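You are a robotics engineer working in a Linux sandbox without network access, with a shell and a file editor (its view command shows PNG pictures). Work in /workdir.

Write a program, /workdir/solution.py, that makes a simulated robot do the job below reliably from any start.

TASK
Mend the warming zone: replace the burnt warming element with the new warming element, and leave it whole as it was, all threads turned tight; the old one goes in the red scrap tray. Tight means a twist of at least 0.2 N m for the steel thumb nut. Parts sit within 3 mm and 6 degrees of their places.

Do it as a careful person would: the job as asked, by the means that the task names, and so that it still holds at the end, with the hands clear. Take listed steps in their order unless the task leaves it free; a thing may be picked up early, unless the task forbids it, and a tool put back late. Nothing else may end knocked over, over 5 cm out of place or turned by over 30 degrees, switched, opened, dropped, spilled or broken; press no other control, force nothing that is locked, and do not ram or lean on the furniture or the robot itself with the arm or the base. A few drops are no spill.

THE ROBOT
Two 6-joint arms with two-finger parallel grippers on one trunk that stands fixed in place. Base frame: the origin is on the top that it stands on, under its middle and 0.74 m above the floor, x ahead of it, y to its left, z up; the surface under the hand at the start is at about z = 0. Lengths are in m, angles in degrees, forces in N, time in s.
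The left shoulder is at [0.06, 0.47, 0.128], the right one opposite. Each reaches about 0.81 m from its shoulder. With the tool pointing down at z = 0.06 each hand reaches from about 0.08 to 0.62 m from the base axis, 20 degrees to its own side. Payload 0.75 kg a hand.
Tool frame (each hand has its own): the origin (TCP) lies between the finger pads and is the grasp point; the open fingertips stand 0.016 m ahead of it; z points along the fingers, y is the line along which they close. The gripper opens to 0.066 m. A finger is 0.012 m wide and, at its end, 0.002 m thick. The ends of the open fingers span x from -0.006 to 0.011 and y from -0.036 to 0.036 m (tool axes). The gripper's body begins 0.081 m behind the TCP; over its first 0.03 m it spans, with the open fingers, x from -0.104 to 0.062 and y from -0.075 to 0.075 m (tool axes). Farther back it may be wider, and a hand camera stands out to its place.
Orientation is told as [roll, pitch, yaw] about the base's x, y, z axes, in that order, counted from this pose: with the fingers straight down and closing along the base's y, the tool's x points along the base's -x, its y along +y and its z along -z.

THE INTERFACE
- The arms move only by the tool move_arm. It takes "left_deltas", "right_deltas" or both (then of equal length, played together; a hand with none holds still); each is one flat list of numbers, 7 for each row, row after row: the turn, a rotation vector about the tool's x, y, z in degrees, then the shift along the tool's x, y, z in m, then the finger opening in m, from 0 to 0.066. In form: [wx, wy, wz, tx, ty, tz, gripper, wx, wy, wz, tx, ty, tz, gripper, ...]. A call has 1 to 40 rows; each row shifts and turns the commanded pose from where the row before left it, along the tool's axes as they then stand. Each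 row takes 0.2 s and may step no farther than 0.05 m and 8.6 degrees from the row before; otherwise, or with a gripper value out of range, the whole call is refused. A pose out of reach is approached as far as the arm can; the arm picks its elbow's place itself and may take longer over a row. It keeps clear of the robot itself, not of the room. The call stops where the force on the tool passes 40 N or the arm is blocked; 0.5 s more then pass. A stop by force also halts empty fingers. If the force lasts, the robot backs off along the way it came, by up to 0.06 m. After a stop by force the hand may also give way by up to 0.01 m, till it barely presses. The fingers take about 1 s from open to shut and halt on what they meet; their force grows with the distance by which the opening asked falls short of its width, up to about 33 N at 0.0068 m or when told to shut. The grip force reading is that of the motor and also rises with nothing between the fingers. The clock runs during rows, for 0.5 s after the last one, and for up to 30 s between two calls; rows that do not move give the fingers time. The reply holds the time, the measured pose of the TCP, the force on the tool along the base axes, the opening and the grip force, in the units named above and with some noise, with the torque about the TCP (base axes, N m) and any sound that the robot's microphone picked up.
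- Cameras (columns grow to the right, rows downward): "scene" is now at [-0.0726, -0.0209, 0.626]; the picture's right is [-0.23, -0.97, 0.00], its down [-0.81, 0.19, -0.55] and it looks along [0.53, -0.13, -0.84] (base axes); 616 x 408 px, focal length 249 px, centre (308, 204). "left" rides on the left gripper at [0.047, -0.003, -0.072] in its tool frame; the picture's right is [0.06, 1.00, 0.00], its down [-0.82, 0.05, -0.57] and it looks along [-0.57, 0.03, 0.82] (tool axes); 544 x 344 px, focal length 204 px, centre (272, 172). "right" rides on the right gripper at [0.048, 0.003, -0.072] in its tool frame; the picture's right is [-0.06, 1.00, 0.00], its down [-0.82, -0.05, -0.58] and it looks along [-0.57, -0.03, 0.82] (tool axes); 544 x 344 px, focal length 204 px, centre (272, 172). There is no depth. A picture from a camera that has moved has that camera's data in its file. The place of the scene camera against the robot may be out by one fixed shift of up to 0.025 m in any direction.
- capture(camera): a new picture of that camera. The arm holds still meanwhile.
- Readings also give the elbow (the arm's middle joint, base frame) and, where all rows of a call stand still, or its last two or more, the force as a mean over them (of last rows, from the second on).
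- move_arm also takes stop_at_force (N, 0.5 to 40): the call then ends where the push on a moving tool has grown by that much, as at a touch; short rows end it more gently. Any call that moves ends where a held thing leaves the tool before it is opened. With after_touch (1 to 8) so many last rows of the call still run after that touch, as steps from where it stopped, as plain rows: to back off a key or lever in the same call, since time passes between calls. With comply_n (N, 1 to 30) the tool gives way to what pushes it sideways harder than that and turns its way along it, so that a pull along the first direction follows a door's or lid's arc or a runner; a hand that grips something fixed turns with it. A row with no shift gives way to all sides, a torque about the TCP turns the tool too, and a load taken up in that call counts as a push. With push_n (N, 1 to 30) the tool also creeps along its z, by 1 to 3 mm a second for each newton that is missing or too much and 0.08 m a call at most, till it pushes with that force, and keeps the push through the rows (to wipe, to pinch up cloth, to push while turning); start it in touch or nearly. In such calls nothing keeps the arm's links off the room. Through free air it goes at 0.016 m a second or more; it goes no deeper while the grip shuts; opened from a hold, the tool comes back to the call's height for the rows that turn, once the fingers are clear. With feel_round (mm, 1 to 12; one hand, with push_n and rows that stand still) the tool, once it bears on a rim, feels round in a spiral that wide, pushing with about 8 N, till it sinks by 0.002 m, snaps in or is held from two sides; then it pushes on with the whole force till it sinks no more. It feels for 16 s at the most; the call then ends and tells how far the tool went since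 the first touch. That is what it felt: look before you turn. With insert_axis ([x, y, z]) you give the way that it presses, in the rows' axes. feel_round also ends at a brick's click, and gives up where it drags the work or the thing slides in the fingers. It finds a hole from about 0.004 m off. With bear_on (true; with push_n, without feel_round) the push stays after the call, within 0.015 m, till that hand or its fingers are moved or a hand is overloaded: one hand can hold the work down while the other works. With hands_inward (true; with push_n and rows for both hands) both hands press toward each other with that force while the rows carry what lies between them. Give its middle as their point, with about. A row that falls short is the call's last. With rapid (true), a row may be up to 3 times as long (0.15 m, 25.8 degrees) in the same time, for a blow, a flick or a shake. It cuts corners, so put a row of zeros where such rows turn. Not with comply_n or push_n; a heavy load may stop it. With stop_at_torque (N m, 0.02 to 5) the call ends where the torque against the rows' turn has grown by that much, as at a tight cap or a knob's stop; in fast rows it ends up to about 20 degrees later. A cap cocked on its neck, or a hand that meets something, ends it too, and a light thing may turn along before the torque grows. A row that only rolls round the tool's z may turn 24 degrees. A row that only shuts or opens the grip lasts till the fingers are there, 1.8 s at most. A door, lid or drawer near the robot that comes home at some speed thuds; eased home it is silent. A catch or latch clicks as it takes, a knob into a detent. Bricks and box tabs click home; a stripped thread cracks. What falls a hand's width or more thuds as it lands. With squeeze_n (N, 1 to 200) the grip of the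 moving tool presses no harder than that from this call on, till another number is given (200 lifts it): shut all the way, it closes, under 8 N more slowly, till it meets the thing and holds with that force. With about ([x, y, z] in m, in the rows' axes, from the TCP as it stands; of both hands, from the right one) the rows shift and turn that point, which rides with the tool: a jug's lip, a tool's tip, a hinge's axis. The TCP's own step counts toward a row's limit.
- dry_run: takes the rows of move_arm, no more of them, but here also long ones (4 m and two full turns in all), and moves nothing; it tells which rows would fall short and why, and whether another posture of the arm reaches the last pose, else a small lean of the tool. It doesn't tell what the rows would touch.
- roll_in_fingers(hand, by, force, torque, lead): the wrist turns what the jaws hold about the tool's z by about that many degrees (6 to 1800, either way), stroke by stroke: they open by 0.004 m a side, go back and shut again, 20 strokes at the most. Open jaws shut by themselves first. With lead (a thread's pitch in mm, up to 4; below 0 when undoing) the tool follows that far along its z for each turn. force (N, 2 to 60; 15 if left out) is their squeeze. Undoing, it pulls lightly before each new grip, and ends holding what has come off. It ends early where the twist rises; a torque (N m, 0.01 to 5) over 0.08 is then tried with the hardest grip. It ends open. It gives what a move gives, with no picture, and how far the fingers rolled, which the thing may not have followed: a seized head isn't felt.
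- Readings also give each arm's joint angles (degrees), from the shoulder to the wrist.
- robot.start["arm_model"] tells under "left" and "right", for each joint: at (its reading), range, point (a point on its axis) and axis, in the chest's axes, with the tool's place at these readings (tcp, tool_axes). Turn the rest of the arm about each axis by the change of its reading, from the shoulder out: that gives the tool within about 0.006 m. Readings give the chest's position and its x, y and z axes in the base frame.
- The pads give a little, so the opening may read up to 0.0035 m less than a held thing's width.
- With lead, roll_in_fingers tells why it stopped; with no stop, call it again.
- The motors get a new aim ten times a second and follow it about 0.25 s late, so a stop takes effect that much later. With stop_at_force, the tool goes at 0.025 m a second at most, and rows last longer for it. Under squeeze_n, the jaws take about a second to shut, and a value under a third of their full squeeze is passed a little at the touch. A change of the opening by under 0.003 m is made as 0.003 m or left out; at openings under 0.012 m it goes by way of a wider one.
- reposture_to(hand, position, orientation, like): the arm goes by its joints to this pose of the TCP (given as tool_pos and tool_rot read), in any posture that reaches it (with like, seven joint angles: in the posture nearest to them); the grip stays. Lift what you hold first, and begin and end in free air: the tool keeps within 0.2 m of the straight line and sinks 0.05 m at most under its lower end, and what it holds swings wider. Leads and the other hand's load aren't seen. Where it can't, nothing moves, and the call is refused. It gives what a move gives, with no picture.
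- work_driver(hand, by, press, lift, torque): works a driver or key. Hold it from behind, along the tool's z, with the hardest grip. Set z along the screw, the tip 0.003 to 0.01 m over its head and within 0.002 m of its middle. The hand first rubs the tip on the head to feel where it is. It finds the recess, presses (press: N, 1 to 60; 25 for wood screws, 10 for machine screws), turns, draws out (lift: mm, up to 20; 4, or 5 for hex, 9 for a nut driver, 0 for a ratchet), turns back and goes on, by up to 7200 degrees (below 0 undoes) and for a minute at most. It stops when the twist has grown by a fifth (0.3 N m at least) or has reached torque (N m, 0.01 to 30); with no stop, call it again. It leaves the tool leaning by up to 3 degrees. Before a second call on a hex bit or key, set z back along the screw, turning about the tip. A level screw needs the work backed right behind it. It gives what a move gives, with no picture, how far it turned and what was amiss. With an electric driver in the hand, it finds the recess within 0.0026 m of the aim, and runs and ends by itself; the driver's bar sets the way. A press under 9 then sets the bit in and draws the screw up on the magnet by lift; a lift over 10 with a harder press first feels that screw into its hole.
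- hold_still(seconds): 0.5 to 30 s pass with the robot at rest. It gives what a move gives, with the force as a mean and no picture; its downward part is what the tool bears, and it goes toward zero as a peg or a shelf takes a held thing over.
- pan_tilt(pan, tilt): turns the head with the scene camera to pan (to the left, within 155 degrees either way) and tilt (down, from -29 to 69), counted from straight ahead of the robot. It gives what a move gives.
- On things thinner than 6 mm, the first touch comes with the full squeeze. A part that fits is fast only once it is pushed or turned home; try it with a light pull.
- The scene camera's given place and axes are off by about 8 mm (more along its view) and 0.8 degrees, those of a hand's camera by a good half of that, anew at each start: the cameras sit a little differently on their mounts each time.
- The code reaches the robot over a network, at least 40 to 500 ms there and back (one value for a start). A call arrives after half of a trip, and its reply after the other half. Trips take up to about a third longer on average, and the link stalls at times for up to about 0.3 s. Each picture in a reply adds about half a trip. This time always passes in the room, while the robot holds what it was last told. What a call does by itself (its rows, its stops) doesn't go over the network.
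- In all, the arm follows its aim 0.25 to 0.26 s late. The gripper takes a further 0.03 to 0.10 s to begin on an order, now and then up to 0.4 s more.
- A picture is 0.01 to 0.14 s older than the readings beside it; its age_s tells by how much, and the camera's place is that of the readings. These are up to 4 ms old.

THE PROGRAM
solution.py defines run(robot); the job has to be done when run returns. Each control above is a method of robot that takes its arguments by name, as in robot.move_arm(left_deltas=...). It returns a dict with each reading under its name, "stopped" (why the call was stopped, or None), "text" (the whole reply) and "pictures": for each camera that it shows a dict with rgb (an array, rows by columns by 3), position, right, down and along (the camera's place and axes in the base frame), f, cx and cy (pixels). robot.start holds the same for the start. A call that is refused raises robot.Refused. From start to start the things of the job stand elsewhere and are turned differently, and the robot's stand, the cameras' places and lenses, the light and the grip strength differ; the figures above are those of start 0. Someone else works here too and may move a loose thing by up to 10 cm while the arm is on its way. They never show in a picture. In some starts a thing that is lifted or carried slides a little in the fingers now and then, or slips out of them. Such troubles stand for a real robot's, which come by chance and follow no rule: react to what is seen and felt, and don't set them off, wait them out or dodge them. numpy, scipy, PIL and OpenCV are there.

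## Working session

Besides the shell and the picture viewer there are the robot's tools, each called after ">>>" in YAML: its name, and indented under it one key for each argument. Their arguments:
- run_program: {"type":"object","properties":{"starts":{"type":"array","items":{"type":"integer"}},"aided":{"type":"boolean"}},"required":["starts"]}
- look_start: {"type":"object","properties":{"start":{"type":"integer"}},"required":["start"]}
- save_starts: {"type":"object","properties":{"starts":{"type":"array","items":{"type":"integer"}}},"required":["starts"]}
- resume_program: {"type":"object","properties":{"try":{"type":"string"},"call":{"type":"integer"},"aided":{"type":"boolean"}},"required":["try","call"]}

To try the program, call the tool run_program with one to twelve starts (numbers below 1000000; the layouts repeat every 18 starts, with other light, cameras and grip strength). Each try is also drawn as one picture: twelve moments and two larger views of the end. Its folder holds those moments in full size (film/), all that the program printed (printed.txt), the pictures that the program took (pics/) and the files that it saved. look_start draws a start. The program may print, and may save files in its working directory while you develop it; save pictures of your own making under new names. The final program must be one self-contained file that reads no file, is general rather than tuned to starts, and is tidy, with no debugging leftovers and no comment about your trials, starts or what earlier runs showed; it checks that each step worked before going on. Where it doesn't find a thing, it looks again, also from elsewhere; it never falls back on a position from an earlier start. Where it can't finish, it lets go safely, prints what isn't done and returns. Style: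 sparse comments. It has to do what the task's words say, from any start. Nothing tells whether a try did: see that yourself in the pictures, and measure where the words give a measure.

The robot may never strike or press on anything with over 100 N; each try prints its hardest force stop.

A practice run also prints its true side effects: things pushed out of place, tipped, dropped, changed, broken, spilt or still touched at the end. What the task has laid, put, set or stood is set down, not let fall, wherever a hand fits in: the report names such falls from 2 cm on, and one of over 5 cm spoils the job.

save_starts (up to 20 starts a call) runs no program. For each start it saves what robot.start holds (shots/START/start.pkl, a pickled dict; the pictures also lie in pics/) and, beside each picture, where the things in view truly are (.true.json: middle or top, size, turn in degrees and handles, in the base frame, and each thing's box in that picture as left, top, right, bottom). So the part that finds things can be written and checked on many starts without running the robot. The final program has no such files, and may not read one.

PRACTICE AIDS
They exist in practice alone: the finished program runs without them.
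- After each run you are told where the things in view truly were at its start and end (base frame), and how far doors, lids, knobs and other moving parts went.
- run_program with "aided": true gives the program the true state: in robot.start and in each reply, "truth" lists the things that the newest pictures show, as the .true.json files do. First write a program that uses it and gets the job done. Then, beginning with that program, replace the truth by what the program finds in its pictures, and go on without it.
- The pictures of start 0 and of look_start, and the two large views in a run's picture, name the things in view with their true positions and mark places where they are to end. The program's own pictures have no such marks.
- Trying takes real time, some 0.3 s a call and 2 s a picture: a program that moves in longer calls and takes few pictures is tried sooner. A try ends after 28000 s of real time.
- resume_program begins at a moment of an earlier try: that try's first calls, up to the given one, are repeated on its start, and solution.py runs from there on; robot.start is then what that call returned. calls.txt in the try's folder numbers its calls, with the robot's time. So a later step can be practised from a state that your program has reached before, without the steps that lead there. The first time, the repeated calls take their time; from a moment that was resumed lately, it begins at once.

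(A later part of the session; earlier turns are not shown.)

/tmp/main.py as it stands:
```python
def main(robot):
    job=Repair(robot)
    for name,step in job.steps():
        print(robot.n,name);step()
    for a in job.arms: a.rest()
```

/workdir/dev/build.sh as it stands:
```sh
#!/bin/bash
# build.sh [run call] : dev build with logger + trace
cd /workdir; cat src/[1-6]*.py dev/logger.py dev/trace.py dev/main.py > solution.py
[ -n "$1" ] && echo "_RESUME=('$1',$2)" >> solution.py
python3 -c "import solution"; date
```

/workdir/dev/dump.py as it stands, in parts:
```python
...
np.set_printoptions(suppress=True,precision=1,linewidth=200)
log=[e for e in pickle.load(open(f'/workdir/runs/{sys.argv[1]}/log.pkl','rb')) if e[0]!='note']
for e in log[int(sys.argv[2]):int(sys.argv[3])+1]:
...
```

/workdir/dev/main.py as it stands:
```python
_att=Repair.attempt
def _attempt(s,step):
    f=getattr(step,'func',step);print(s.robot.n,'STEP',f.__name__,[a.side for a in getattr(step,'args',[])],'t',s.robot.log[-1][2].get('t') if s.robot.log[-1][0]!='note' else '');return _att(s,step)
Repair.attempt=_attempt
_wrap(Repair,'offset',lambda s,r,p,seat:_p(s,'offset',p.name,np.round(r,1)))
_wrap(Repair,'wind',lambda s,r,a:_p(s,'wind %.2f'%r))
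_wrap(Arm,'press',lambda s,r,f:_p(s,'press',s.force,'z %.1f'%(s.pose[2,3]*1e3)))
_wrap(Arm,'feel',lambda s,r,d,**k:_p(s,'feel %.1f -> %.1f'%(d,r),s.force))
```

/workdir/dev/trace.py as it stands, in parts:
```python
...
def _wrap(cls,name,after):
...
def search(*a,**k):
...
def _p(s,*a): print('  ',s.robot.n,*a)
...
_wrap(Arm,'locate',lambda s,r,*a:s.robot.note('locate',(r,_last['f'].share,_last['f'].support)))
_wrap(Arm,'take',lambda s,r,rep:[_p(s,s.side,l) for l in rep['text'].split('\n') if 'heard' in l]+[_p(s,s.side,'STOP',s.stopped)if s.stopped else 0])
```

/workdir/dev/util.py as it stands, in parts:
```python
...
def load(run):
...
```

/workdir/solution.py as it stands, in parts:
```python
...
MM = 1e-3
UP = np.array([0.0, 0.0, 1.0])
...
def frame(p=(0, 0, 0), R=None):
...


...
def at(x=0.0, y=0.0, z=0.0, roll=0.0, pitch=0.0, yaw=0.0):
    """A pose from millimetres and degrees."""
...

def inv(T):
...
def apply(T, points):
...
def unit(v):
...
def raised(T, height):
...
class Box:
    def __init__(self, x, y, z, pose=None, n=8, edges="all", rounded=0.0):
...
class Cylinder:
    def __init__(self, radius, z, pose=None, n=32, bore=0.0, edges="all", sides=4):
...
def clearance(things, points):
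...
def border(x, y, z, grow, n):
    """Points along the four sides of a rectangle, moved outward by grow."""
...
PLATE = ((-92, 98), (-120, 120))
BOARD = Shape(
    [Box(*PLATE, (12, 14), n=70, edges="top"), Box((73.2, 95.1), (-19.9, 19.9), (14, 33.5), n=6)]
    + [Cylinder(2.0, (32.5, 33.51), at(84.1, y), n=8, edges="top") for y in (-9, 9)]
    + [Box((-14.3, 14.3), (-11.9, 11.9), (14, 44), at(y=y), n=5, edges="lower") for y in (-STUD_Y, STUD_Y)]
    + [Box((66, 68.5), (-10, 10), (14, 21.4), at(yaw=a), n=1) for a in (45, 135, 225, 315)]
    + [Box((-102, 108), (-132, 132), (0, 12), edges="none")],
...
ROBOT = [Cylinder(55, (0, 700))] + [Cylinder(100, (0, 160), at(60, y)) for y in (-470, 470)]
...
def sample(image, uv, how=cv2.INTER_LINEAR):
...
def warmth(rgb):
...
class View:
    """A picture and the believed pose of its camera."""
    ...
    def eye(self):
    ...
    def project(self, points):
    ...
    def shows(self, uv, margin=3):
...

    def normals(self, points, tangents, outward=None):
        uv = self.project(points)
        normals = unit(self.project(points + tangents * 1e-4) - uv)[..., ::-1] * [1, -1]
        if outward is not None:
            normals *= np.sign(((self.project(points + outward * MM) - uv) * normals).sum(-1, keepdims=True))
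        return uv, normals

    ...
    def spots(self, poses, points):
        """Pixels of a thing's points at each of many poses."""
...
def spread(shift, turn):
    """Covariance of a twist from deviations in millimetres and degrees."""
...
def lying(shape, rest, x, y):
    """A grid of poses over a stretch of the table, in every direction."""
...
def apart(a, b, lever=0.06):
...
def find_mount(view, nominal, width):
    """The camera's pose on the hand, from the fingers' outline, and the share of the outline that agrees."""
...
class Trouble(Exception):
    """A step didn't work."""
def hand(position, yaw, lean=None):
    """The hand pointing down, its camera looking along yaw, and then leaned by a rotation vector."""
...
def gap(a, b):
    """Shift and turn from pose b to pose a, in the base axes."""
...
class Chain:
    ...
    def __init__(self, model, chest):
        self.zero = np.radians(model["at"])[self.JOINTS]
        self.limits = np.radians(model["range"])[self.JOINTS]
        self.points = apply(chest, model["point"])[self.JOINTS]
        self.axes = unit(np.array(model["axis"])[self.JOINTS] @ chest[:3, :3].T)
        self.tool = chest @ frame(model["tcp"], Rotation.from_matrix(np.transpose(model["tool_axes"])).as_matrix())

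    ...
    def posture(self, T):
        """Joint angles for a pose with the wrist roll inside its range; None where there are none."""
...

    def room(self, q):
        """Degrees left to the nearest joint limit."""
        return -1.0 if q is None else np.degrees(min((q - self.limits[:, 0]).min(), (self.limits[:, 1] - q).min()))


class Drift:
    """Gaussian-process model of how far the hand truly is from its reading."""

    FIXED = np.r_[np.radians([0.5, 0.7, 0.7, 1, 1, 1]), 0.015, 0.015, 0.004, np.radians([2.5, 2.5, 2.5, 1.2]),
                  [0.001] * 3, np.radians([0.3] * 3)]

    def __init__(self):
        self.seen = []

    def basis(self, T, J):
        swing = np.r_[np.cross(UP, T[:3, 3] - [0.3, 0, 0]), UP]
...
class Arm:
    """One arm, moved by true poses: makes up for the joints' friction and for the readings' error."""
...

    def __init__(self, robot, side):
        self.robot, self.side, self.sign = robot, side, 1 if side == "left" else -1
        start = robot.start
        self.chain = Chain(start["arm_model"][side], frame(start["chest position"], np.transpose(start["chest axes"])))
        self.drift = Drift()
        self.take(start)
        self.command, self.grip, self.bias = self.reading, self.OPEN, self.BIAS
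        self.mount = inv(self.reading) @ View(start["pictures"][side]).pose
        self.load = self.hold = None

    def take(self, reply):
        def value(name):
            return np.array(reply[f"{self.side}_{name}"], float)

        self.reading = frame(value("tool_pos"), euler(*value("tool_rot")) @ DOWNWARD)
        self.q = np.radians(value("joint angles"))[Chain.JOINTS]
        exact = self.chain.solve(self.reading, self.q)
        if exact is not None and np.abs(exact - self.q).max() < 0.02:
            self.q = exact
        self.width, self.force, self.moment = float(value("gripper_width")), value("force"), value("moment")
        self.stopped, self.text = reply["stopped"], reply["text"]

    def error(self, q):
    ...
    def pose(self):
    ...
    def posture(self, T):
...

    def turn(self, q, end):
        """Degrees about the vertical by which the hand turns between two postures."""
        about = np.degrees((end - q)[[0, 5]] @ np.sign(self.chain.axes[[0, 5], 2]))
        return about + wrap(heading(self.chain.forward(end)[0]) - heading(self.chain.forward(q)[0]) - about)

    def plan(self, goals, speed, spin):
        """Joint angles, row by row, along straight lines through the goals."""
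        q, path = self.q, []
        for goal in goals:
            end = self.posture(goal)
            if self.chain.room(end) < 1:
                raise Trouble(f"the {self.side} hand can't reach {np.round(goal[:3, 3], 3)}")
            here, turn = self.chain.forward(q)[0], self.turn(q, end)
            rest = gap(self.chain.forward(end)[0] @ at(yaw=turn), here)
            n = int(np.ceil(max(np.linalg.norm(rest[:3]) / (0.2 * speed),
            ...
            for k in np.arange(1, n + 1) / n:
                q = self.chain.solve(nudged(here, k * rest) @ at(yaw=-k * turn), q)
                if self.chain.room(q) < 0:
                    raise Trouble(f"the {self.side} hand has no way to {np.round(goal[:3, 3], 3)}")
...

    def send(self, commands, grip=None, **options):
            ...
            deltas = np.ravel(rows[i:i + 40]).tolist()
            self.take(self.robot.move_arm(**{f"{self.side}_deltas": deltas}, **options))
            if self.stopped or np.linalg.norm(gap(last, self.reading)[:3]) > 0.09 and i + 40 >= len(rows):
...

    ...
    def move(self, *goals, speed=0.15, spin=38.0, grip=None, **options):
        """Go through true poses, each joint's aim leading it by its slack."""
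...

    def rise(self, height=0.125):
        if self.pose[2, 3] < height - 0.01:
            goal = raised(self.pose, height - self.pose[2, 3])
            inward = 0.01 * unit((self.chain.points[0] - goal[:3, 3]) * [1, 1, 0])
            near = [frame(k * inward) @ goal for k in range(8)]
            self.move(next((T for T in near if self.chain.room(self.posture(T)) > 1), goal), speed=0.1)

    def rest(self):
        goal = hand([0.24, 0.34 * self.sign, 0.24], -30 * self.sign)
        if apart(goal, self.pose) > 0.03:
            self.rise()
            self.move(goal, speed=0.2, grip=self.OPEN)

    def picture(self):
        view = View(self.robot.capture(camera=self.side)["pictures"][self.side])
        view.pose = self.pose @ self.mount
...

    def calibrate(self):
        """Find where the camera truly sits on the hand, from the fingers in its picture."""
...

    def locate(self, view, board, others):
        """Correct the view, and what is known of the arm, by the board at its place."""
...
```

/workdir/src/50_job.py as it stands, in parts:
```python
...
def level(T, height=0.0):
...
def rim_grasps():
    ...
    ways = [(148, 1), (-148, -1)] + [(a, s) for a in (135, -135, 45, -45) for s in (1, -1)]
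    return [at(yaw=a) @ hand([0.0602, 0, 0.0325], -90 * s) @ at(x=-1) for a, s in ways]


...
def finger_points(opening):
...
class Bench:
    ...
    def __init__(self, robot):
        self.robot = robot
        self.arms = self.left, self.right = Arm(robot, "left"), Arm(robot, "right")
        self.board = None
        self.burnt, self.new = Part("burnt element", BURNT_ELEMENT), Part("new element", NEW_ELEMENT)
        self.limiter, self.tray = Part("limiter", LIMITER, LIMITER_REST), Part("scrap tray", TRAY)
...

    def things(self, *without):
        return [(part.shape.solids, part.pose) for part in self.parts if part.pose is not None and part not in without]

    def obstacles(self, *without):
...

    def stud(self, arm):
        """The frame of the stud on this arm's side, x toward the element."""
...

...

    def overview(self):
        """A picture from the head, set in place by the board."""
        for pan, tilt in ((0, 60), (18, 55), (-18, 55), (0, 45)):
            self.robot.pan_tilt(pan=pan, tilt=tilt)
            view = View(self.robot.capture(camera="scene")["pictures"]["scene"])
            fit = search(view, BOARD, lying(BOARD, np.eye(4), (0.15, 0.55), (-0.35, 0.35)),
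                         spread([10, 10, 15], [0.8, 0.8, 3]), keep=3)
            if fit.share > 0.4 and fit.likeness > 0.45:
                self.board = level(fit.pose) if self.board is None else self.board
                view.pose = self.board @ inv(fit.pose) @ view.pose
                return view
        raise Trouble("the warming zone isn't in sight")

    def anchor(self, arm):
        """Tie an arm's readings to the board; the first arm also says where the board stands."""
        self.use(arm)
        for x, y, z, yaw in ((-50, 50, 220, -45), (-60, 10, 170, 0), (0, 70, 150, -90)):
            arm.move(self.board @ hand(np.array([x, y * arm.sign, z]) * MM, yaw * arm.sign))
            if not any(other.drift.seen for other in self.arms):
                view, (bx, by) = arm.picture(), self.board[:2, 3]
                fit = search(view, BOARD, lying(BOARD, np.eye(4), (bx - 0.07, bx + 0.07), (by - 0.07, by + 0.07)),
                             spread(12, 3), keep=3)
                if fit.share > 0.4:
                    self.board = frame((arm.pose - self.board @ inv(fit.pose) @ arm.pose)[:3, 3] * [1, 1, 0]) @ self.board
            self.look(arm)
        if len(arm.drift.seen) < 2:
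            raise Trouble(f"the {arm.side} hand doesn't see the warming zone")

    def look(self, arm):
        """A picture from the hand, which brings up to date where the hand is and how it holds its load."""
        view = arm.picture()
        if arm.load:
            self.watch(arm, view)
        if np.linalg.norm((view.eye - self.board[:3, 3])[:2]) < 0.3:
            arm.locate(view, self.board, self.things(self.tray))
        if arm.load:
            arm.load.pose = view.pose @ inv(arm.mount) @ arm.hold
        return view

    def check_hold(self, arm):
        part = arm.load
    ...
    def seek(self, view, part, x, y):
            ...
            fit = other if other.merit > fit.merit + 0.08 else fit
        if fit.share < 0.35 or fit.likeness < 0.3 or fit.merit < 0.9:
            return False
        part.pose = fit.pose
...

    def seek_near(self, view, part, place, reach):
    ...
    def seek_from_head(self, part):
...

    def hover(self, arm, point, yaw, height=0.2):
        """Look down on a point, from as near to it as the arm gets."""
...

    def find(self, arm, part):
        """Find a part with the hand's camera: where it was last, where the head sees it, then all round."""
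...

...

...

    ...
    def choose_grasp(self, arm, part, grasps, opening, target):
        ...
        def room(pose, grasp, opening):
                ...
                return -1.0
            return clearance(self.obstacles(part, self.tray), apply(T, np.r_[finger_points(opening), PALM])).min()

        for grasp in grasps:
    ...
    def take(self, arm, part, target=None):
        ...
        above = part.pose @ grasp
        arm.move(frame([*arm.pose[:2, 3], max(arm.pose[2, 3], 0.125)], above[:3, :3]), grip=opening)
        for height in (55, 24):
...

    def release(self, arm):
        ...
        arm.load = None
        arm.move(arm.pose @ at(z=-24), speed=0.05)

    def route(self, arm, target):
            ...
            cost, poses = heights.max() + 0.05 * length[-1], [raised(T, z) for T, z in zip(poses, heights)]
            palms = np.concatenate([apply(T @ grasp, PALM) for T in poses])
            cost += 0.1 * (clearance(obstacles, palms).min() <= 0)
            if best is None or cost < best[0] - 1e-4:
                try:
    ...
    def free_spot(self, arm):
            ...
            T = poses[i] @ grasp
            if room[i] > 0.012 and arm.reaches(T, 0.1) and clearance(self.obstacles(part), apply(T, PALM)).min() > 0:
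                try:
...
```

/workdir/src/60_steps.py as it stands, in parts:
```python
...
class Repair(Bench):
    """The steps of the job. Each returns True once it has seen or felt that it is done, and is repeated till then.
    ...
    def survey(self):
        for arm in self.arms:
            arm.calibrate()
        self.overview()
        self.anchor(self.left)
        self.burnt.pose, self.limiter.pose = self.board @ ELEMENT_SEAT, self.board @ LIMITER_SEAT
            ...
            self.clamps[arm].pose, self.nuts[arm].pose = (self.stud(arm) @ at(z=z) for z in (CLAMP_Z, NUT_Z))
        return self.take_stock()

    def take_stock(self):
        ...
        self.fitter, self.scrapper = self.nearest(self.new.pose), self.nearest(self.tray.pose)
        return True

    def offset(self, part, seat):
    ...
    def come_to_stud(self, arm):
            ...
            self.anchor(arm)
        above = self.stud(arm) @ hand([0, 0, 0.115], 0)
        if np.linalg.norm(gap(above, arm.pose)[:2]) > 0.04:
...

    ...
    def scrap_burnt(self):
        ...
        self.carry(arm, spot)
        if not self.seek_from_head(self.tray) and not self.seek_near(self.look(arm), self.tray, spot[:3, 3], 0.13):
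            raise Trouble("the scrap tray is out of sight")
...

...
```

```bash
cd /workdir && cat > dev/sub.py <<'E'
def sub(p,a,b):
    p={'g':'10_geom','p':'20_parts','v':'30_vision','a':'40_arm','j':'50_job','s':'60_steps'}.get(p,p)
    p='/workdir/'+(p if '/' in p else 'src/'+p+'.py');s=open(p).read();assert s.count(a)==1,(p,s.count(a),a);open(p,'w').write(s.replace(a,b))
def swap(p,start,end,b):
    q={'g':'10_geom','p':'20_parts','v':'30_vision','a':'40_arm','j':'50_job','s':'60_steps'}[p];s=open(f'/workdir/src/{q}.py').read()
    i=s.index(start);j=s.index(end,i+len(start)) if end else len(s);open(f'/workdir/src/{q}.py','w').write(s[:i]+b+s[j:])
E
python3 - <<'E'
exec(open('/workdir/dev/sub.py').read())
sub('v','''    def normals(self, points''','''    def cover(self, points):
        """Leave out the part of the picture that lies behind these points."""
        hull = cv2.convexHull(np.clip(self.project(points), -9999, 9999).round().astype(np.int32))
        self.blocked = cv2.fillConvexPoly(self.blocked.astype(np.uint8), hull, 1) > 0

    def normals(self, points''')
sub('a','''        self.tool = chest @''','''        self.elbow_room = 0.1
        self.tool = chest @''')
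swap('a','    def room(self, q):','\n\nclass Drift','''    def room(self, q):
        """Degrees left to the nearest joint limit, or till the upper arm leans into the wall beside the table."""
        if q is None:
            return -90.0
        stands_out = 0.06 * np.cos(q[0]) - 0.3 * np.sin(q[1]) * np.sin(q[0])
        return np.degrees(min(*(q - self.limits[:, 0]), *(self.limits[:, 1] - q), (self.elbow_room - stands_out) / 0.2))
''')
sub('a','''    def __init__(self, robot, side):
        self.robot, self.side, self.sign = robot, side, 1 if side == "left" else -1
        start = robot.start
''','''    def __init__(self, side, start, call):
        self.side, self.sign, self.call = side, 1 if side == "left" else -1, call
''')
sub('a','''        self.take(start)
''','''        self.read(start)
''')
sub('a','def take(self, reply)','def read(self, reply)')
sub('a','''        self.stopped, self.text = reply["stopped"], reply["text"]
''','''        self.elbow, self.stopped, self.text = value("elbow"), reply["stopped"], reply["text"]
        if self.stopped:
            self.command = self.reading
''')
sub('a','''    def turn(self, q, end):''','''    def within_reach(self, T, room=3.5, spare=0.012):
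        """The pose, moved toward the shoulder or away from it as far as it takes."""
        out = (T[:3, 3] - self.chain.points[0]) * [1, 1, 0]
        for shift in np.sign(0.42 - np.linalg.norm(out)) * np.linspace(0, 0.55, 20) ** 2:
            if all(self.chain.room(self.posture(frame(d * unit(out)) @ T)) > room for d in (shift + spare, shift)):
                return frame(shift * unit(out)) @ T
        return T

    def turn(self, q, end):''')
sub('a','''        q, path = self.q, []
''','''        q, path, least = self.q, [], min(0.0, self.chain.room(self.q) - 0.5)
''')
sub('a','if self.chain.room(q) < 0:','if self.chain.room(q) < least:')
sub('a','''self.take(self.robot.move_arm(**{f"{self.side}_deltas": deltas}, **options))''','''self.call("move_arm", **{f"{self.side}_deltas": deltas}, **options)
            if f"{self.side} upper arm leant" in self.text and self.q[1] < 0:
                self.chain.elbow_room = min(self.chain.elbow_room, self.chain.stands_out(self.q) - 0.003)''')
sub('a','''        stands_out = 0.06 * np.cos(q[0]) - 0.3 * np.sin(q[1]) * np.sin(q[0])
        return np.degrees(min(*(q - self.limits[:, 0]), *(self.limits[:, 1] - q), (self.elbow_room - stands_out) / 0.2))
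''','''        wall = (self.elbow_room - self.stands_out(q)) / 0.2
        return np.degrees(min(*(q - self.limits[:, 0]), *(self.limits[:, 1] - q), wall))

    @staticmethod
    def stands_out(q):
        return 0.06 * np.cos(q[0]) - 0.3 * np.sin(q[1]) * np.sin(q[0])
''')
swap('a','    def rise(self','    def picture','''    def rise(self, height=0.125):
        if self.pose[2, 3] < height - 0.01:
            self.move(self.within_reach(raised(self.pose, height - self.pose[2, 3]), 1.2, 0.004), speed=0.1)

    def rest(self):
        goal = hand([0.34, 0.34 * self.sign, 0.23], -30 * self.sign)
        if apart(goal, self.pose) > 0.03:
            self.rise()
            self.move(goal, speed=0.2, grip=self.OPEN)

''')
sub('a','''        view = View(self.robot.capture(camera=self.side)["pictures"][self.side])''','''        view = View(self.call("capture", camera=self.side)["pictures"][self.side])''')
swap('a','    def calibrate','    def locate','''    def calibrate(self, first):
        """Find where the camera truly sits on the hand, from the fingers in its pictures."""
        self.rest()
        found = [find_mount(view, self.mount, self.OPEN)
                 for view in (View(first), View(self.call("capture", camera=self.side)["pictures"][self.side]))]
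        self.mount = max(found, key=lambda mount: mount[1])[0]

''')
sub('j','''Arm(robot, "left"), Arm(robot, "right")
        self.board = None
''','''[Arm(side, robot.start, self.call) for side in ("left", "right")]
        self.board = self.head = None
''')
sub('j','''    def things(self''','''    def call(self, control, **arguments):
        reply = getattr(self.robot, control)(**arguments)
        if control != "capture":
            for arm in self.arms:
                arm.read(reply)
        return reply

    def things(self''')
sub('j','''    def stud(self, arm):''','''    def palm_room(self, poses, *without):
        """How near the gripper's body comes to things, or to what may stand behind the board."""
        palms = np.concatenate([apply(T, PALM) for T in poses])
        return clearance(self.obstacles(*without) + [(BACKDROP, self.board)], palms).min()

    def stud(self, arm):''')
swap('j','    def overview','    def look(self','''    def overview(self):
        view = View(self.call("capture", camera="scene")["pictures"]["scene"])
        if self.head is not None:
            view.pose = self.board @ self.head
        for arm in self.arms:
            wrist, cube = apply(arm.pose, [0, 0, -0.2]), 0.035 * np.array(list(product((-1, 1), repeat=3)))
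            view.cover(np.r_[apply(arm.pose, np.r_[PALM, finger_points(arm.width)]), wrist + cube])
            view.cover(np.r_[wrist + cube, arm.elbow + cube])
            if arm.load:
                underside = apply(arm.pose @ arm.hold, arm.load.shape.underside)
                view.cover(np.r_[underside, underside + 0.03 * UP])
        return view

    def find_board(self):
        """Turn the head till it sees the board; the head's pictures are set in place by it from then on."""
        self.head = None
        for pan, tilt in ((0, 60), (18, 55), (-18, 55), (0, 45)):
            self.call("pan_tilt", pan=pan, tilt=tilt)
            view = self.overview()
            fit = search(view, BOARD, lying(BOARD, np.eye(4), (0.15, 0.55), (-0.35, 0.35)),
                         spread([10, 10, 15], [0.8, 0.8, 3]), keep=3)
            if fit.share > 0.4 and fit.likeness > 0.45:
                self.board = level(fit.pose) if self.board is None else self.board
                self.head = inv(fit.pose) @ view.pose
                view.pose = self.board @ self.head
                return view
        raise Trouble("the warming zone isn't in sight")

    def find_walls(self, view):
        """Take a wall to stand wherever the table's wood ends beside an arm."""
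        def warmths(x, y):
            uv = view.project(np.stack(np.meshgrid(x, y, [0.0]), -1)[:, :, 0])
            return np.where(view.shows(uv), warmth(sample(view.smooth, uv)), -1)

        wood = np.percentile(warmths(np.arange(0.08, 0.4, 0.01), np.arange(-0.35, 0.35, 0.01)), 60)
        plate = np.median(warmth(sample(view.smooth, view.spots([self.board], border(*PLATE, 14, -12, 9) * MM))))
        beyond = np.arange(0.1, 0.3, 0.004)
        for arm in self.arms:
            row = warmths(np.arange(0.15, 0.55, 0.005), arm.chain.points[0, 1] + arm.sign * beyond)
            wooden = (row > plate + 0.65 * (wood - plate)).sum(1) >= 10
            arm.chain.elbow_room = beyond[max(np.cumprod(wooden).sum() - 3, 0)]

    def anchor(self, arm):
        """Tie an arm's readings to the board; the first arm also says where the board stands."""
        self.use(arm)
        for x, y, z, yaw in ((-50, 50, 220, -45), (-60, 10, 170, 0), (0, 70, 150, -90)):
            arm.move(arm.within_reach(self.board @ hand(np.array([x, y * arm.sign, z]) * MM, yaw * arm.sign), spare=0.025))
            if not any(other.drift.seen for other in self.arms):
                view, (bx, by) = arm.picture(), self.board[:2, 3]
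                fit = search(view, BOARD, lying(BOARD, np.eye(4), (bx - 0.07, bx + 0.07), (by - 0.07, by + 0.07)),
                             spread(12, 3), keep=3)
                if fit.share > 0.4:
                    self.board = frame(gap(arm.pose, self.board @ inv(fit.pose) @ arm.pose)[:3] * [1, 1, 0]) @ self.board
            self.look(arm)
        if len(arm.drift.seen) < 2:
            raise Trouble(f"the {arm.side} hand doesn't see the warming zone")

''')
sub('j','''        if fit.share < 0.35 or fit.likeness < 0.3 or fit.merit < 0.9:
''','''        if fit.likeness < 0.3 or fit.merit < (0.6 if part is self.tray else 0.9):
''')
swap('j','    def hover(self','    def find(self','''    def hover(self, arm, point, yaw):
        """Look down on a point, from as near to it as the arm gets."""
        arm.rise()
        for ahead, turn in product((0, 0.03, 0.06, 0.1), (0, 25, -25)):
            goal = arm.within_reach(hand([point[0] + ahead, point[1], 0.2], yaw + turn) @ at(x=15), spare=0.02)
            if clearance([(ROBOT, np.eye(4))], apply(goal, PALM)).min() > 0:
                break
        arm.move(goal, grip=Arm.OPEN)
        return self.look(arm)

''')
sub('j','''            return clearance(self.obstacles(part, self.tray), apply(T, np.r_[finger_points(opening), PALM])).min()
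''','''            fingers = clearance(self.obstacles(part, self.tray), apply(T, finger_points(opening))).min()
            return min(fingers, self.palm_room([T], part) + MM)
''')
sub('j','''        arm.move(frame([*arm.pose[:2, 3], max(arm.pose[2, 3], 0.125)], above[:3, :3]), grip=opening)''','''        arm.move(arm.within_reach(raised(above, 0.13 - above[2, 3])), grip=opening)''')
sub('j','''    return [at(yaw=a) @ hand([0.0602, 0, 0.0325], -90 * s) @ at(x=-1) for a, s in ways]''','''    return [at(yaw=a) @ hand([0.0602, 0, 0.0245], -90 * s) @ at(pitch=lean) @ at(-1, 0, -8)
            for lean in (0, 15, -15, 30, -30) for a, s in ways]''')
sub('j','''arm.move(arm.pose @ at(z=-24), speed=0.05)''','''arm.move(arm.within_reach(arm.pose @ at(z=-24), 1.05, 0.0), speed=0.05)''')
sub('j','''            palms = np.concatenate([apply(T @ grasp, PALM) for T in poses])
            cost += 0.1 * (clearance(obstacles, palms).min() <= 0)
''','''            cost += 0.1 * (self.palm_room([T @ grasp for T in poses], arm.load) <= 0)
''')
sub('j','''clearance(self.obstacles(part), apply(T, PALM)).min() > 0:''','''self.palm_room([T], part) > 0.02:''')
sub('p','''PALM = ''','''BACKDROP = [Box((0, 300), (-450, 450), (0, 400), at(x=125, pitch=30))]
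PALM = ''')
sub('s','''            arm.calibrate()
        self.overview()
''','''            arm.calibrate(self.robot.start["pictures"][arm.side])
        self.find_walls(self.find_board())
''')
sub('s','''        above = self.stud(arm) @ hand([0, 0, 0.115], 0)''','''        above = arm.within_reach(self.stud(arm) @ hand([0, 0, 0.115], 0))''')
sub('s','''        if not self.seek_from_head(self.tray) and not self.seek_near(self.look(arm), self.tray, spot[:3, 3], 0.13):''','''        if not self.seek_from_head(self.tray):''')
sub('dev/trace.py',"_wrap(Arm,'take',lambda s,r,rep:[","Arm.robot=property(lambda s:s.call.__self__.robot)\n_wrap(Bench,'find_walls',lambda s,r,v:_p(s,'walls',[round(a.chain.elbow_room,3) for a in s.arms],'board',s.board[:2,3]*1e3))\n_wrap(Arm,'read',lambda s,r,rep:s.sign>0 and [")
sub('dev/trace.py',"if 'heard' in l]+","if 'heard' in l or 'leant' in l]+")
E
dev/build.sh; cat > /tmp/w.py <<'E'
import pickle,sys,numpy as np
sys.path.insert(0,'/workdir')
from solution import *
for k in range(18):
    s=pickle.load(open(f'shots/{k}/start.pkl','rb'))
    class R:
        start=s;n=k
        def pan_tilt(**k): return s
        def capture(**k): return s
    j=Repair(R);j.find_walls(j.find_board())
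E
python3 /tmp/w.py
```

```text
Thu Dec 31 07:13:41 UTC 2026
   0 walls [np.float64(0.152), np.float64(0.288)] board [267.41   9.75]
   1 walls [np.float64(0.2), np.float64(0.176)] board [334.54  60.51]
   2 walls [np.float64(0.1), np.float64(0.288)] board [320.68 -36.4 ]
   3 walls [np.float64(0.228), np.float64(0.22)] board [326.47  86.47]
   4 walls [np.float64(0.1), np.float64(0.288)] board [339.61 -43.98]
   5 walls [np.float64(0.1), np.float64(0.288)] board [278.79 -40.18]
   6 walls [np.float64(0.108), np.float64(0.288)] board [339.38 -29.53]
   7 walls [np.float64(0.1), np.float64(0.288)] board [311.58 -59.46]
   8 walls [np.float64(0.14), np.float64(0.288)] board [274.35   1.54]
   9 walls [np.float64(0.152), np.float64(0.288)] board [283.19  12.51]
   10 walls [np.float64(0.152), np.float64(0.232)] board [290.98  15.4 ]
   11 walls [np.float64(0.22), np.float64(0.208)] board [308.36  68.03]
   12 walls [np.float64(0.148), np.float64(0.288)] board [274.09  10.42]
   13 walls [np.float64(0.148), np.float64(0.288)] board [279.6   12.31]
   14 walls [np.float64(0.192), np.float64(0.236)] board [344.11  56.03]
   15 walls [np.float64(0.144), np.float64(0.288)] board [294.37   5.77]
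   16 walls [np.float64(0.212), np.float64(0.14)] board [316.18  77.3 ]
   17 walls [np.float64(0.204), np.float64(0.228)] board [339.32  69.68]
```

```bash
cd /workdir && python3 - <<'E'
exec(open('/workdir/dev/sub.py').read())
sub('s','''        self.find_walls(self.find_board())
        self.anchor(self.left)
''','''        self.find_board()
        self.anchor(self.left)
        self.use(None)
        self.find_walls(self.overview())
''')
sub('s','''        return self.take_stock()
''','''        return True
''')
sub('dev/trace.py',"[round(a.chain.elbow_room,3) for a in s.arms]","['%.3f'%a.chain.elbow_room for a in s.arms]")
E
cat >> dev/main.py <<'E'
import builtins as _b
_out=[]
def print(*a,**k): _out.append(' '.join(str(x) for x in a))
_run=run
def run(robot):
    try: _run(robot)
    finally:
        open('trace.txt','w').write('\n'.join(_out)+'\n')
        _b.print('\n'.join([l[:110] for l in _out if not l.startswith(' ') and 'STEP' not in l][-7:]))
E
dev/build.sh; grep -n "def survey" -A14 src/60_steps.py
```

```text
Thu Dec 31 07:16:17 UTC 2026
20:    def survey(self):
21-        for arm in self.arms:
22-            arm.calibrate(self.robot.start["pictures"][arm.side])
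23-        self.find_board()
24-        self.anchor(self.left)
25-        self.use(None)
26-        self.find_walls(self.overview())
27-        self.burnt.pose, self.limiter.pose = self.board @ ELEMENT_SEAT, self.board @ LIMITER_SEAT
28-        for arm in self.arms:
29-            self.clamps[arm].pose, self.nuts[arm].pose = (self.stud(arm) @ at(z=z) for z in (CLAMP_Z, NUT_Z))
30-        return True
31-
32-    def take_stock(self):
33-        self.use(None)
34-        for part, arm in ((self.new, self.left), (self.tray, self.right)):
```

>>> run_program:
  starts: [1,2,3,4,5,6]
  aided: true

```text
start 1: the program ran to its end; ended at 897 s after 588 calls; force stops 0; side effects: none; picture: runs/016_start1/film.png
truly, at the start (base frame, m): new warming element middle [0.2, 0.267, 0.015], turned 158.0 degrees; hold-down clamp middle [0.333, 0.146, 0.049], turned -90.0 degrees; hold-down clamp middle [0.333, -0.016, 0.049], turned 90.0 degrees; heat limiter middle [0.349, 0.065, 0.041], turned -90.0 degrees; steel thumb nut middle [0.333, 0.16, 0.062], turned -90.0 degrees; steel thumb nut middle [0.333, -0.03, 0.062], turned -90.0 degrees; burnt warming element middle [0.325, 0.065, 0.029], turned -90.0 degrees; red scrap tray top [0.313, -0.217, 0.004], turned -111.0 degrees; red scrap tray middle [0.313, -0.217, 0.015], turned -111.0 degrees; warming zone leaflet middle [0.659, 0.1, 0.133], turned -83.0 degrees
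truly, at the end (base frame, m): new warming element middle [0.326, 0.065, 0.029], turned -90.0 degrees; hold-down clamp middle [0.333, 0.147, 0.049], turned -91.0 degrees; hold-down clamp middle [0.333, -0.017, 0.049], turned 89.0 degrees; heat limiter middle [0.349, 0.065, 0.041], turned -90.0 degrees; steel thumb nut middle [0.333, 0.16, 0.062], turned -91.0 degrees; steel thumb nut middle [0.333, -0.03, 0.062], turned -86.0 degrees; burnt warming element middle [0.312, -0.213, 0.019], turned -66.0 degrees; red scrap tray top [0.313, -0.217, 0.004], turned -111.0 degrees; red scrap tray middle [0.313, -0.217, 0.015], turned -111.0 degrees; white burner switch middle [0.382, -0.51, 0.026], turned -84.0 degrees; white burner switch middle [0.287, -0.511, 0.026], turned -97.0 degrees; red pilot light middle [0.463, -0.563, 0.018], turned 90.0 degrees; brown burner switch middle [0.382, -0.595, 0.026], turned -93.0 degrees; brown burner switch middle [0.287, -0.595, 0.026], turned -86.0 degrees; lamp holder middle [0.463, -0.585, 0.01], turned -90.0 degrees; orange pilot light middle [0.463, -0.607, 0.018], turned 90.0 degrees
The left nut is tight at 0.42 N m.
The right nut is tight at 0.41 N m.
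The warming zone is mended.

start 2: the program ran to its end; ended at 884 s after 593 calls; force stops 0; side effects: none; picture: runs/016_start2/film.png
truly, at the start (base frame, m): new warming element middle [0.205, 0.259, 0.015], turned -3.0 degrees; hold-down clamp middle [0.333, 0.047, 0.049], turned -90.0 degrees; hold-down clamp middle [0.333, -0.116, 0.049], turned 90.0 degrees; heat limiter middle [0.349, -0.035, 0.041], turned -90.0 degrees; steel thumb nut middle [0.333, 0.06, 0.062], turned -90.0 degrees; steel thumb nut middle [0.333, -0.13, 0.062], turned -90.0 degrees; burnt warming element middle [0.325, -0.035, 0.029], turned -90.0 degrees; red scrap tray top [0.276, -0.308, 0.004], turned -105.0 degrees; warming zone leaflet middle [0.553, 0.062, 0.133], turned -91.0 degrees; red scrap tray middle [0.276, -0.308, 0.015], turned -105.0 degrees
truly, at the end (base frame, m): new warming element middle [0.325, -0.035, 0.029], turned -90.0 degrees; hold-down clamp middle [0.332, 0.046, 0.049], turned -91.0 degrees; hold-down clamp middle [0.333, -0.116, 0.049], turned 90.0 degrees; heat limiter middle [0.349, -0.035, 0.041], turned -90.0 degrees; steel thumb nut middle [0.333, 0.06, 0.062], turned -86.0 degrees; steel thumb nut middle [0.333, -0.13, 0.062], turned -87.0 degrees; burnt warming element middle [0.281, -0.315, 0.019], turned -60.0 degrees; red scrap tray top [0.276, -0.308, 0.004], turned -105.0 degrees; red scrap tray middle [0.276, -0.308, 0.015], turned -105.0 degrees; white burner switch middle [0.383, -0.609, 0.026], turned -84.0 degrees; white burner switch middle [0.288, -0.61, 0.026], turned -97.0 degrees; warming zone leaflet middle [0.553, 0.062, 0.133], turned -91.0 degrees; red pilot light middle [0.463, -0.663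, 0.018], turned 90.0 degrees; brown burner switch middle [0.383, -0.695, 0.026], turned -93.0 degrees; brown burner switch middle [0.288, -0.695, 0.026], turned -86.0 degrees; lamp holder middle [0.463, -0.685, 0.01], turned -90.0 degrees
The left nut is tight at 0.42 N m.
The right nut is tight at 0.41 N m.
The warming zone is mended.

start 3: the program ran to its end; ended at 947 s after 589 calls; force stops 0; side effects: none; picture: runs/016_start3/film.png
truly, at the start (base frame, m): new warming element middle [0.218, 0.306, 0.015], turned 19.0 degrees; hold-down clamp middle [0.333, 0.147, 0.049], turned -90.0 degrees; hold-down clamp middle [0.333, -0.016, 0.049], turned 90.0 degrees; heat limiter middle [0.349, 0.065, 0.041], turned -90.0 degrees; steel thumb nut middle [0.333, 0.16, 0.062], turned -90.0 degrees; steel thumb nut middle [0.333, -0.03, 0.062], turned -90.0 degrees; burnt warming element middle [0.325, 0.065, 0.029], turned -90.0 degrees; red scrap tray top [0.339, -0.246, 0.004], turned -59.0 degrees; red scrap tray middle [0.339, -0.246, 0.015], turned -59.0 degrees; warming zone leaflet middle [0.64, 0.004, 0.133], turned -100.0 degrees
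truly, at the end (base frame, m): new warming element middle [0.325, 0.065, 0.029], turned -90.0 degrees; hold-down clamp middle [0.333, 0.147, 0.049], turned -91.0 degrees; hold-down clamp middle [0.333, -0.017, 0.049], turned 89.0 degrees; heat limiter middle [0.349, 0.064, 0.041], turned -89.0 degrees; steel thumb nut middle [0.333, 0.16, 0.062], turned -91.0 degrees; steel thumb nut middle [0.333, -0.03, 0.062], turned -91.0 degrees; burnt warming element middle [0.336, -0.237, 0.019], turned -103.0 degrees; red scrap tray top [0.339, -0.246, 0.004], turned -59.0 degrees; red scrap tray middle [0.339, -0.246, 0.015], turned -59.0 degrees; white burner switch middle [0.383, -0.509, 0.026], turned -84.0 degrees; white burner switch middle [0.288, -0.51, 0.026], turned -97.0 degrees; red pilot light middle [0.463, -0.563, 0.018], turned 90.0 degrees; brown burner switch middle [0.383, -0.595, 0.026], turned -93.0 degrees; brown burner switch middle [0.288, -0.595, 0.026], turned -86.0 degrees; lamp holder middle [0.463, -0.585, 0.01], turned -90.0 degrees; orange pilot light middle [0.463, -0.607, 0.018], turned 90.0 degrees
The left nut is tight at 0.40 N m.
The right nut is tight at 0.42 N m.
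The warming zone is mended.

start 4: the program ran to its end; ended at 766 s after 579 calls; force stops 0; side effects: none; picture: runs/016_start4/film.png
truly, at the start (base frame, m): new warming element middle [0.232, 0.228, 0.015], turned 148.0 degrees; hold-down clamp middle [0.333, 0.046, 0.049], turned -90.0 degrees; hold-down clamp middle [0.333, -0.116, 0.049], turned 90.0 degrees; heat limiter middle [0.349, -0.035, 0.041], turned -90.0 degrees; steel thumb nut middle [0.333, 0.06, 0.062], turned -90.0 degrees; steel thumb nut middle [0.333, -0.13, 0.062], turned -90.0 degrees; burnt warming element middle [0.325, -0.035, 0.029], turned -90.0 degrees; red scrap tray top [0.291, -0.332, 0.004], turned -125.0 degrees; warming zone leaflet middle [0.576, -0.036, 0.133], turned -90.0 degrees; red scrap tray middle [0.291, -0.332, 0.015], turned -125.0 degrees
truly, at the end (base frame, m): new warming element middle [0.324, -0.035, 0.029], turned -89.0 degrees; hold-down clamp middle [0.333, 0.046, 0.049], turned -89.0 degrees; hold-down clamp middle [0.333, -0.117, 0.049], turned 90.0 degrees; heat limiter middle [0.349, -0.035, 0.041], turned -90.0 degrees; steel thumb nut middle [0.333, 0.06, 0.062], turned -99.0 degrees; steel thumb nut middle [0.333, -0.13, 0.062], turned -100.0 degrees; burnt warming element middle [0.277, -0.327, 0.019], turned -80.0 degrees; red scrap tray top [0.291, -0.332, 0.004], turned -125.0 degrees; red scrap tray middle [0.291, -0.332, 0.015], turned -125.0 degrees; white burner switch middle [0.382, -0.61, 0.026], turned -84.0 degrees; white burner switch middle [0.287, -0.611, 0.026], turned -97.0 degrees; red pilot light middle [0.463, -0.663, 0.018], turned 90.0 degrees; warming zone leaflet middle [0.576,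 -0.036, 0.133], turned -90.0 degrees; brown burner switch middle [0.382, -0.695, 0.026], turned -93.0 degrees; brown burner switch middle [0.287, -0.695, 0.026], turned -86.0 degrees; lamp holder middle [0.463, -0.685, 0.01], turned -90.0 degrees
The left nut is tight at 0.41 N m.
The right nut is tight at 0.42 N m.
The warming zone is mended.

start 5: the program ran to its end; ended at 324 s after 205 calls; force stops 0; side effects: none; picture: runs/016_start5/film.png
truly, at the start (base frame, m): new warming element middle [0.274, 0.292, 0.015], turned 4.0 degrees; hold-down clamp middle [0.283, 0.046, 0.049], turned -90.0 degrees; hold-down clamp middle [0.283, -0.116, 0.049], turned 90.0 degrees; heat limiter middle [0.299, -0.035, 0.041], turned -90.0 degrees; steel thumb nut middle [0.283, 0.06, 0.062], turned -90.0 degrees; steel thumb nut middle [0.283, -0.13, 0.062], turned -90.0 degrees; burnt warming element middle [0.275, -0.035, 0.029], turned -90.0 degrees; red scrap tray top [0.225, -0.297, 0.004], turned -83.0 degrees; white burner switch middle [0.332, -0.61, 0.026], turned -84.0 degrees; red pilot light middle [0.413, -0.663, 0.018], turned 90.0 degrees; white burner switch middle [0.237, -0.611, 0.026], turned -97.0 degrees; lamp holder middle [0.413, -0.685, 0.01], turned -90.0 degrees; orange pilot light middle [0.413, -0.707, 0.018], turned 90.0 degrees; brown burner switch middle [0.332, -0.695, 0.026], turned -93.0 degrees; red scrap tray middle [0.225, -0.297, 0.015], turned -83.0 degrees; brown burner switch middle [0.237, -0.695, 0.026], turned -86.0 degrees
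truly, at the end (base frame, m): new warming element middle [0.274, 0.292, 0.015], turned 4.0 degrees; hold-down clamp middle [0.296, 0.06, 0.053], turned 0.0 degrees; hold-down clamp middle [0.297, -0.131, 0.053], turned 1.0 degrees; heat limiter middle [0.299, -0.034, 0.042], turned -91.0 degrees; steel thumb nut middle [0.283, 0.06, 0.067], turned 121.0 degrees; steel thumb nut middle [0.283, -0.13, 0.067], turned 124.0 degrees; burnt warming element middle [0.275, -0.035, 0.029], turned -90.0 degrees; red scrap tray top [0.225, -0.297, 0.004], turned -83.0 degrees; red scrap tray middle [0.225, -0.297, 0.015], turned -83.0 degrees; warming zone leaflet middle [0.501, -0.135, 0.133], turned -91.0 degrees; white burner switch middle [0.332, -0.61, 0.026], turned -84.0 degrees; white burner switch middle [0.237, -0.611, 0.026], turned -97.0 degrees; red pilot light middle [0.413, -0.663, 0.018], turned 90.0 degrees; lamp holder middle [0.413, -0.685, 0.01], turned -90.0 degrees; brown burner switch middle [0.332, -0.695, 0.026], turned -93.0 degrees; orange pilot light middle [0.413, -0.707, 0.018], turned 90.0 degrees
Trouble: there is no room to put the limiter down.
Trouble: there is no room to put the limiter down.
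Trouble: there is no room to put the limiter down.
Trouble: there is no room to put the limiter down.
Trouble: there is no room to put the limiter down.
Trouble: there is no room to put the limiter down.
Not done: taking out the limiter; scrapping the burnt element; fitting the new element; plugging in the limite

start 6: the program ran to its end; ended at 832 s after 608 calls; force stops 0; side effects: none; picture: runs/016_start6/film.png
truly, at the start (base frame, m): new warming element middle [0.37, 0.212, 0.015], turned -114.0 degrees; hold-down clamp middle [0.333, 0.046, 0.049], turned -90.0 degrees; hold-down clamp middle [0.333, -0.116, 0.049], turned 90.0 degrees; heat limiter middle [0.349, -0.035, 0.041], turned -90.0 degrees; steel thumb nut middle [0.333, 0.06, 0.062], turned -90.0 degrees; steel thumb nut middle [0.333, -0.13, 0.062], turned -90.0 degrees; burnt warming element middle [0.325, -0.035, 0.029], turned -90.0 degrees; red scrap tray top [0.304, -0.379, 0.004], turned -82.0 degrees; red scrap tray middle [0.304, -0.379, 0.015], turned -82.0 degrees; warming zone leaflet middle [0.601, -0.159, 0.133], turned -98.0 degrees
truly, at the end (base frame, m): new warming element middle [0.326, -0.035, 0.029], turned -90.0 degrees; hold-down clamp middle [0.333, 0.047, 0.049], turned -91.0 degrees; hold-down clamp middle [0.334, -0.116, 0.049], turned 88.0 degrees; heat limiter middle [0.349, -0.035, 0.041], turned -90.0 degrees; steel thumb nut middle [0.333, 0.06, 0.062], turned -90.0 degrees; steel thumb nut middle [0.333, -0.13, 0.062], turned -103.0 degrees; burnt warming element middle [0.303, -0.382, 0.019], turned -127.0 degrees; red scrap tray top [0.304, -0.379, 0.004], turned -82.0 degrees; red scrap tray middle [0.304, -0.379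, 0.015], turned -82.0 degrees; white burner switch middle [0.382, -0.61, 0.026], turned -84.0 degrees; white burner switch middle [0.287, -0.611, 0.026], turned -97.0 degrees; warming zone leaflet middle [0.601, -0.159, 0.133], turned -98.0 degrees; brown burner switch middle [0.382, -0.695, 0.026], turned -93.0 degrees; brown burner switch middle [0.287, -0.695, 0.026], turned -86.0 degrees; lamp holder middle [0.463, -0.685, 0.01], turned -90.0 degrees
The left nut is tight at 0.41 N m.
The right nut is tight at 0.40 N m.
The warming zone is mended.
```

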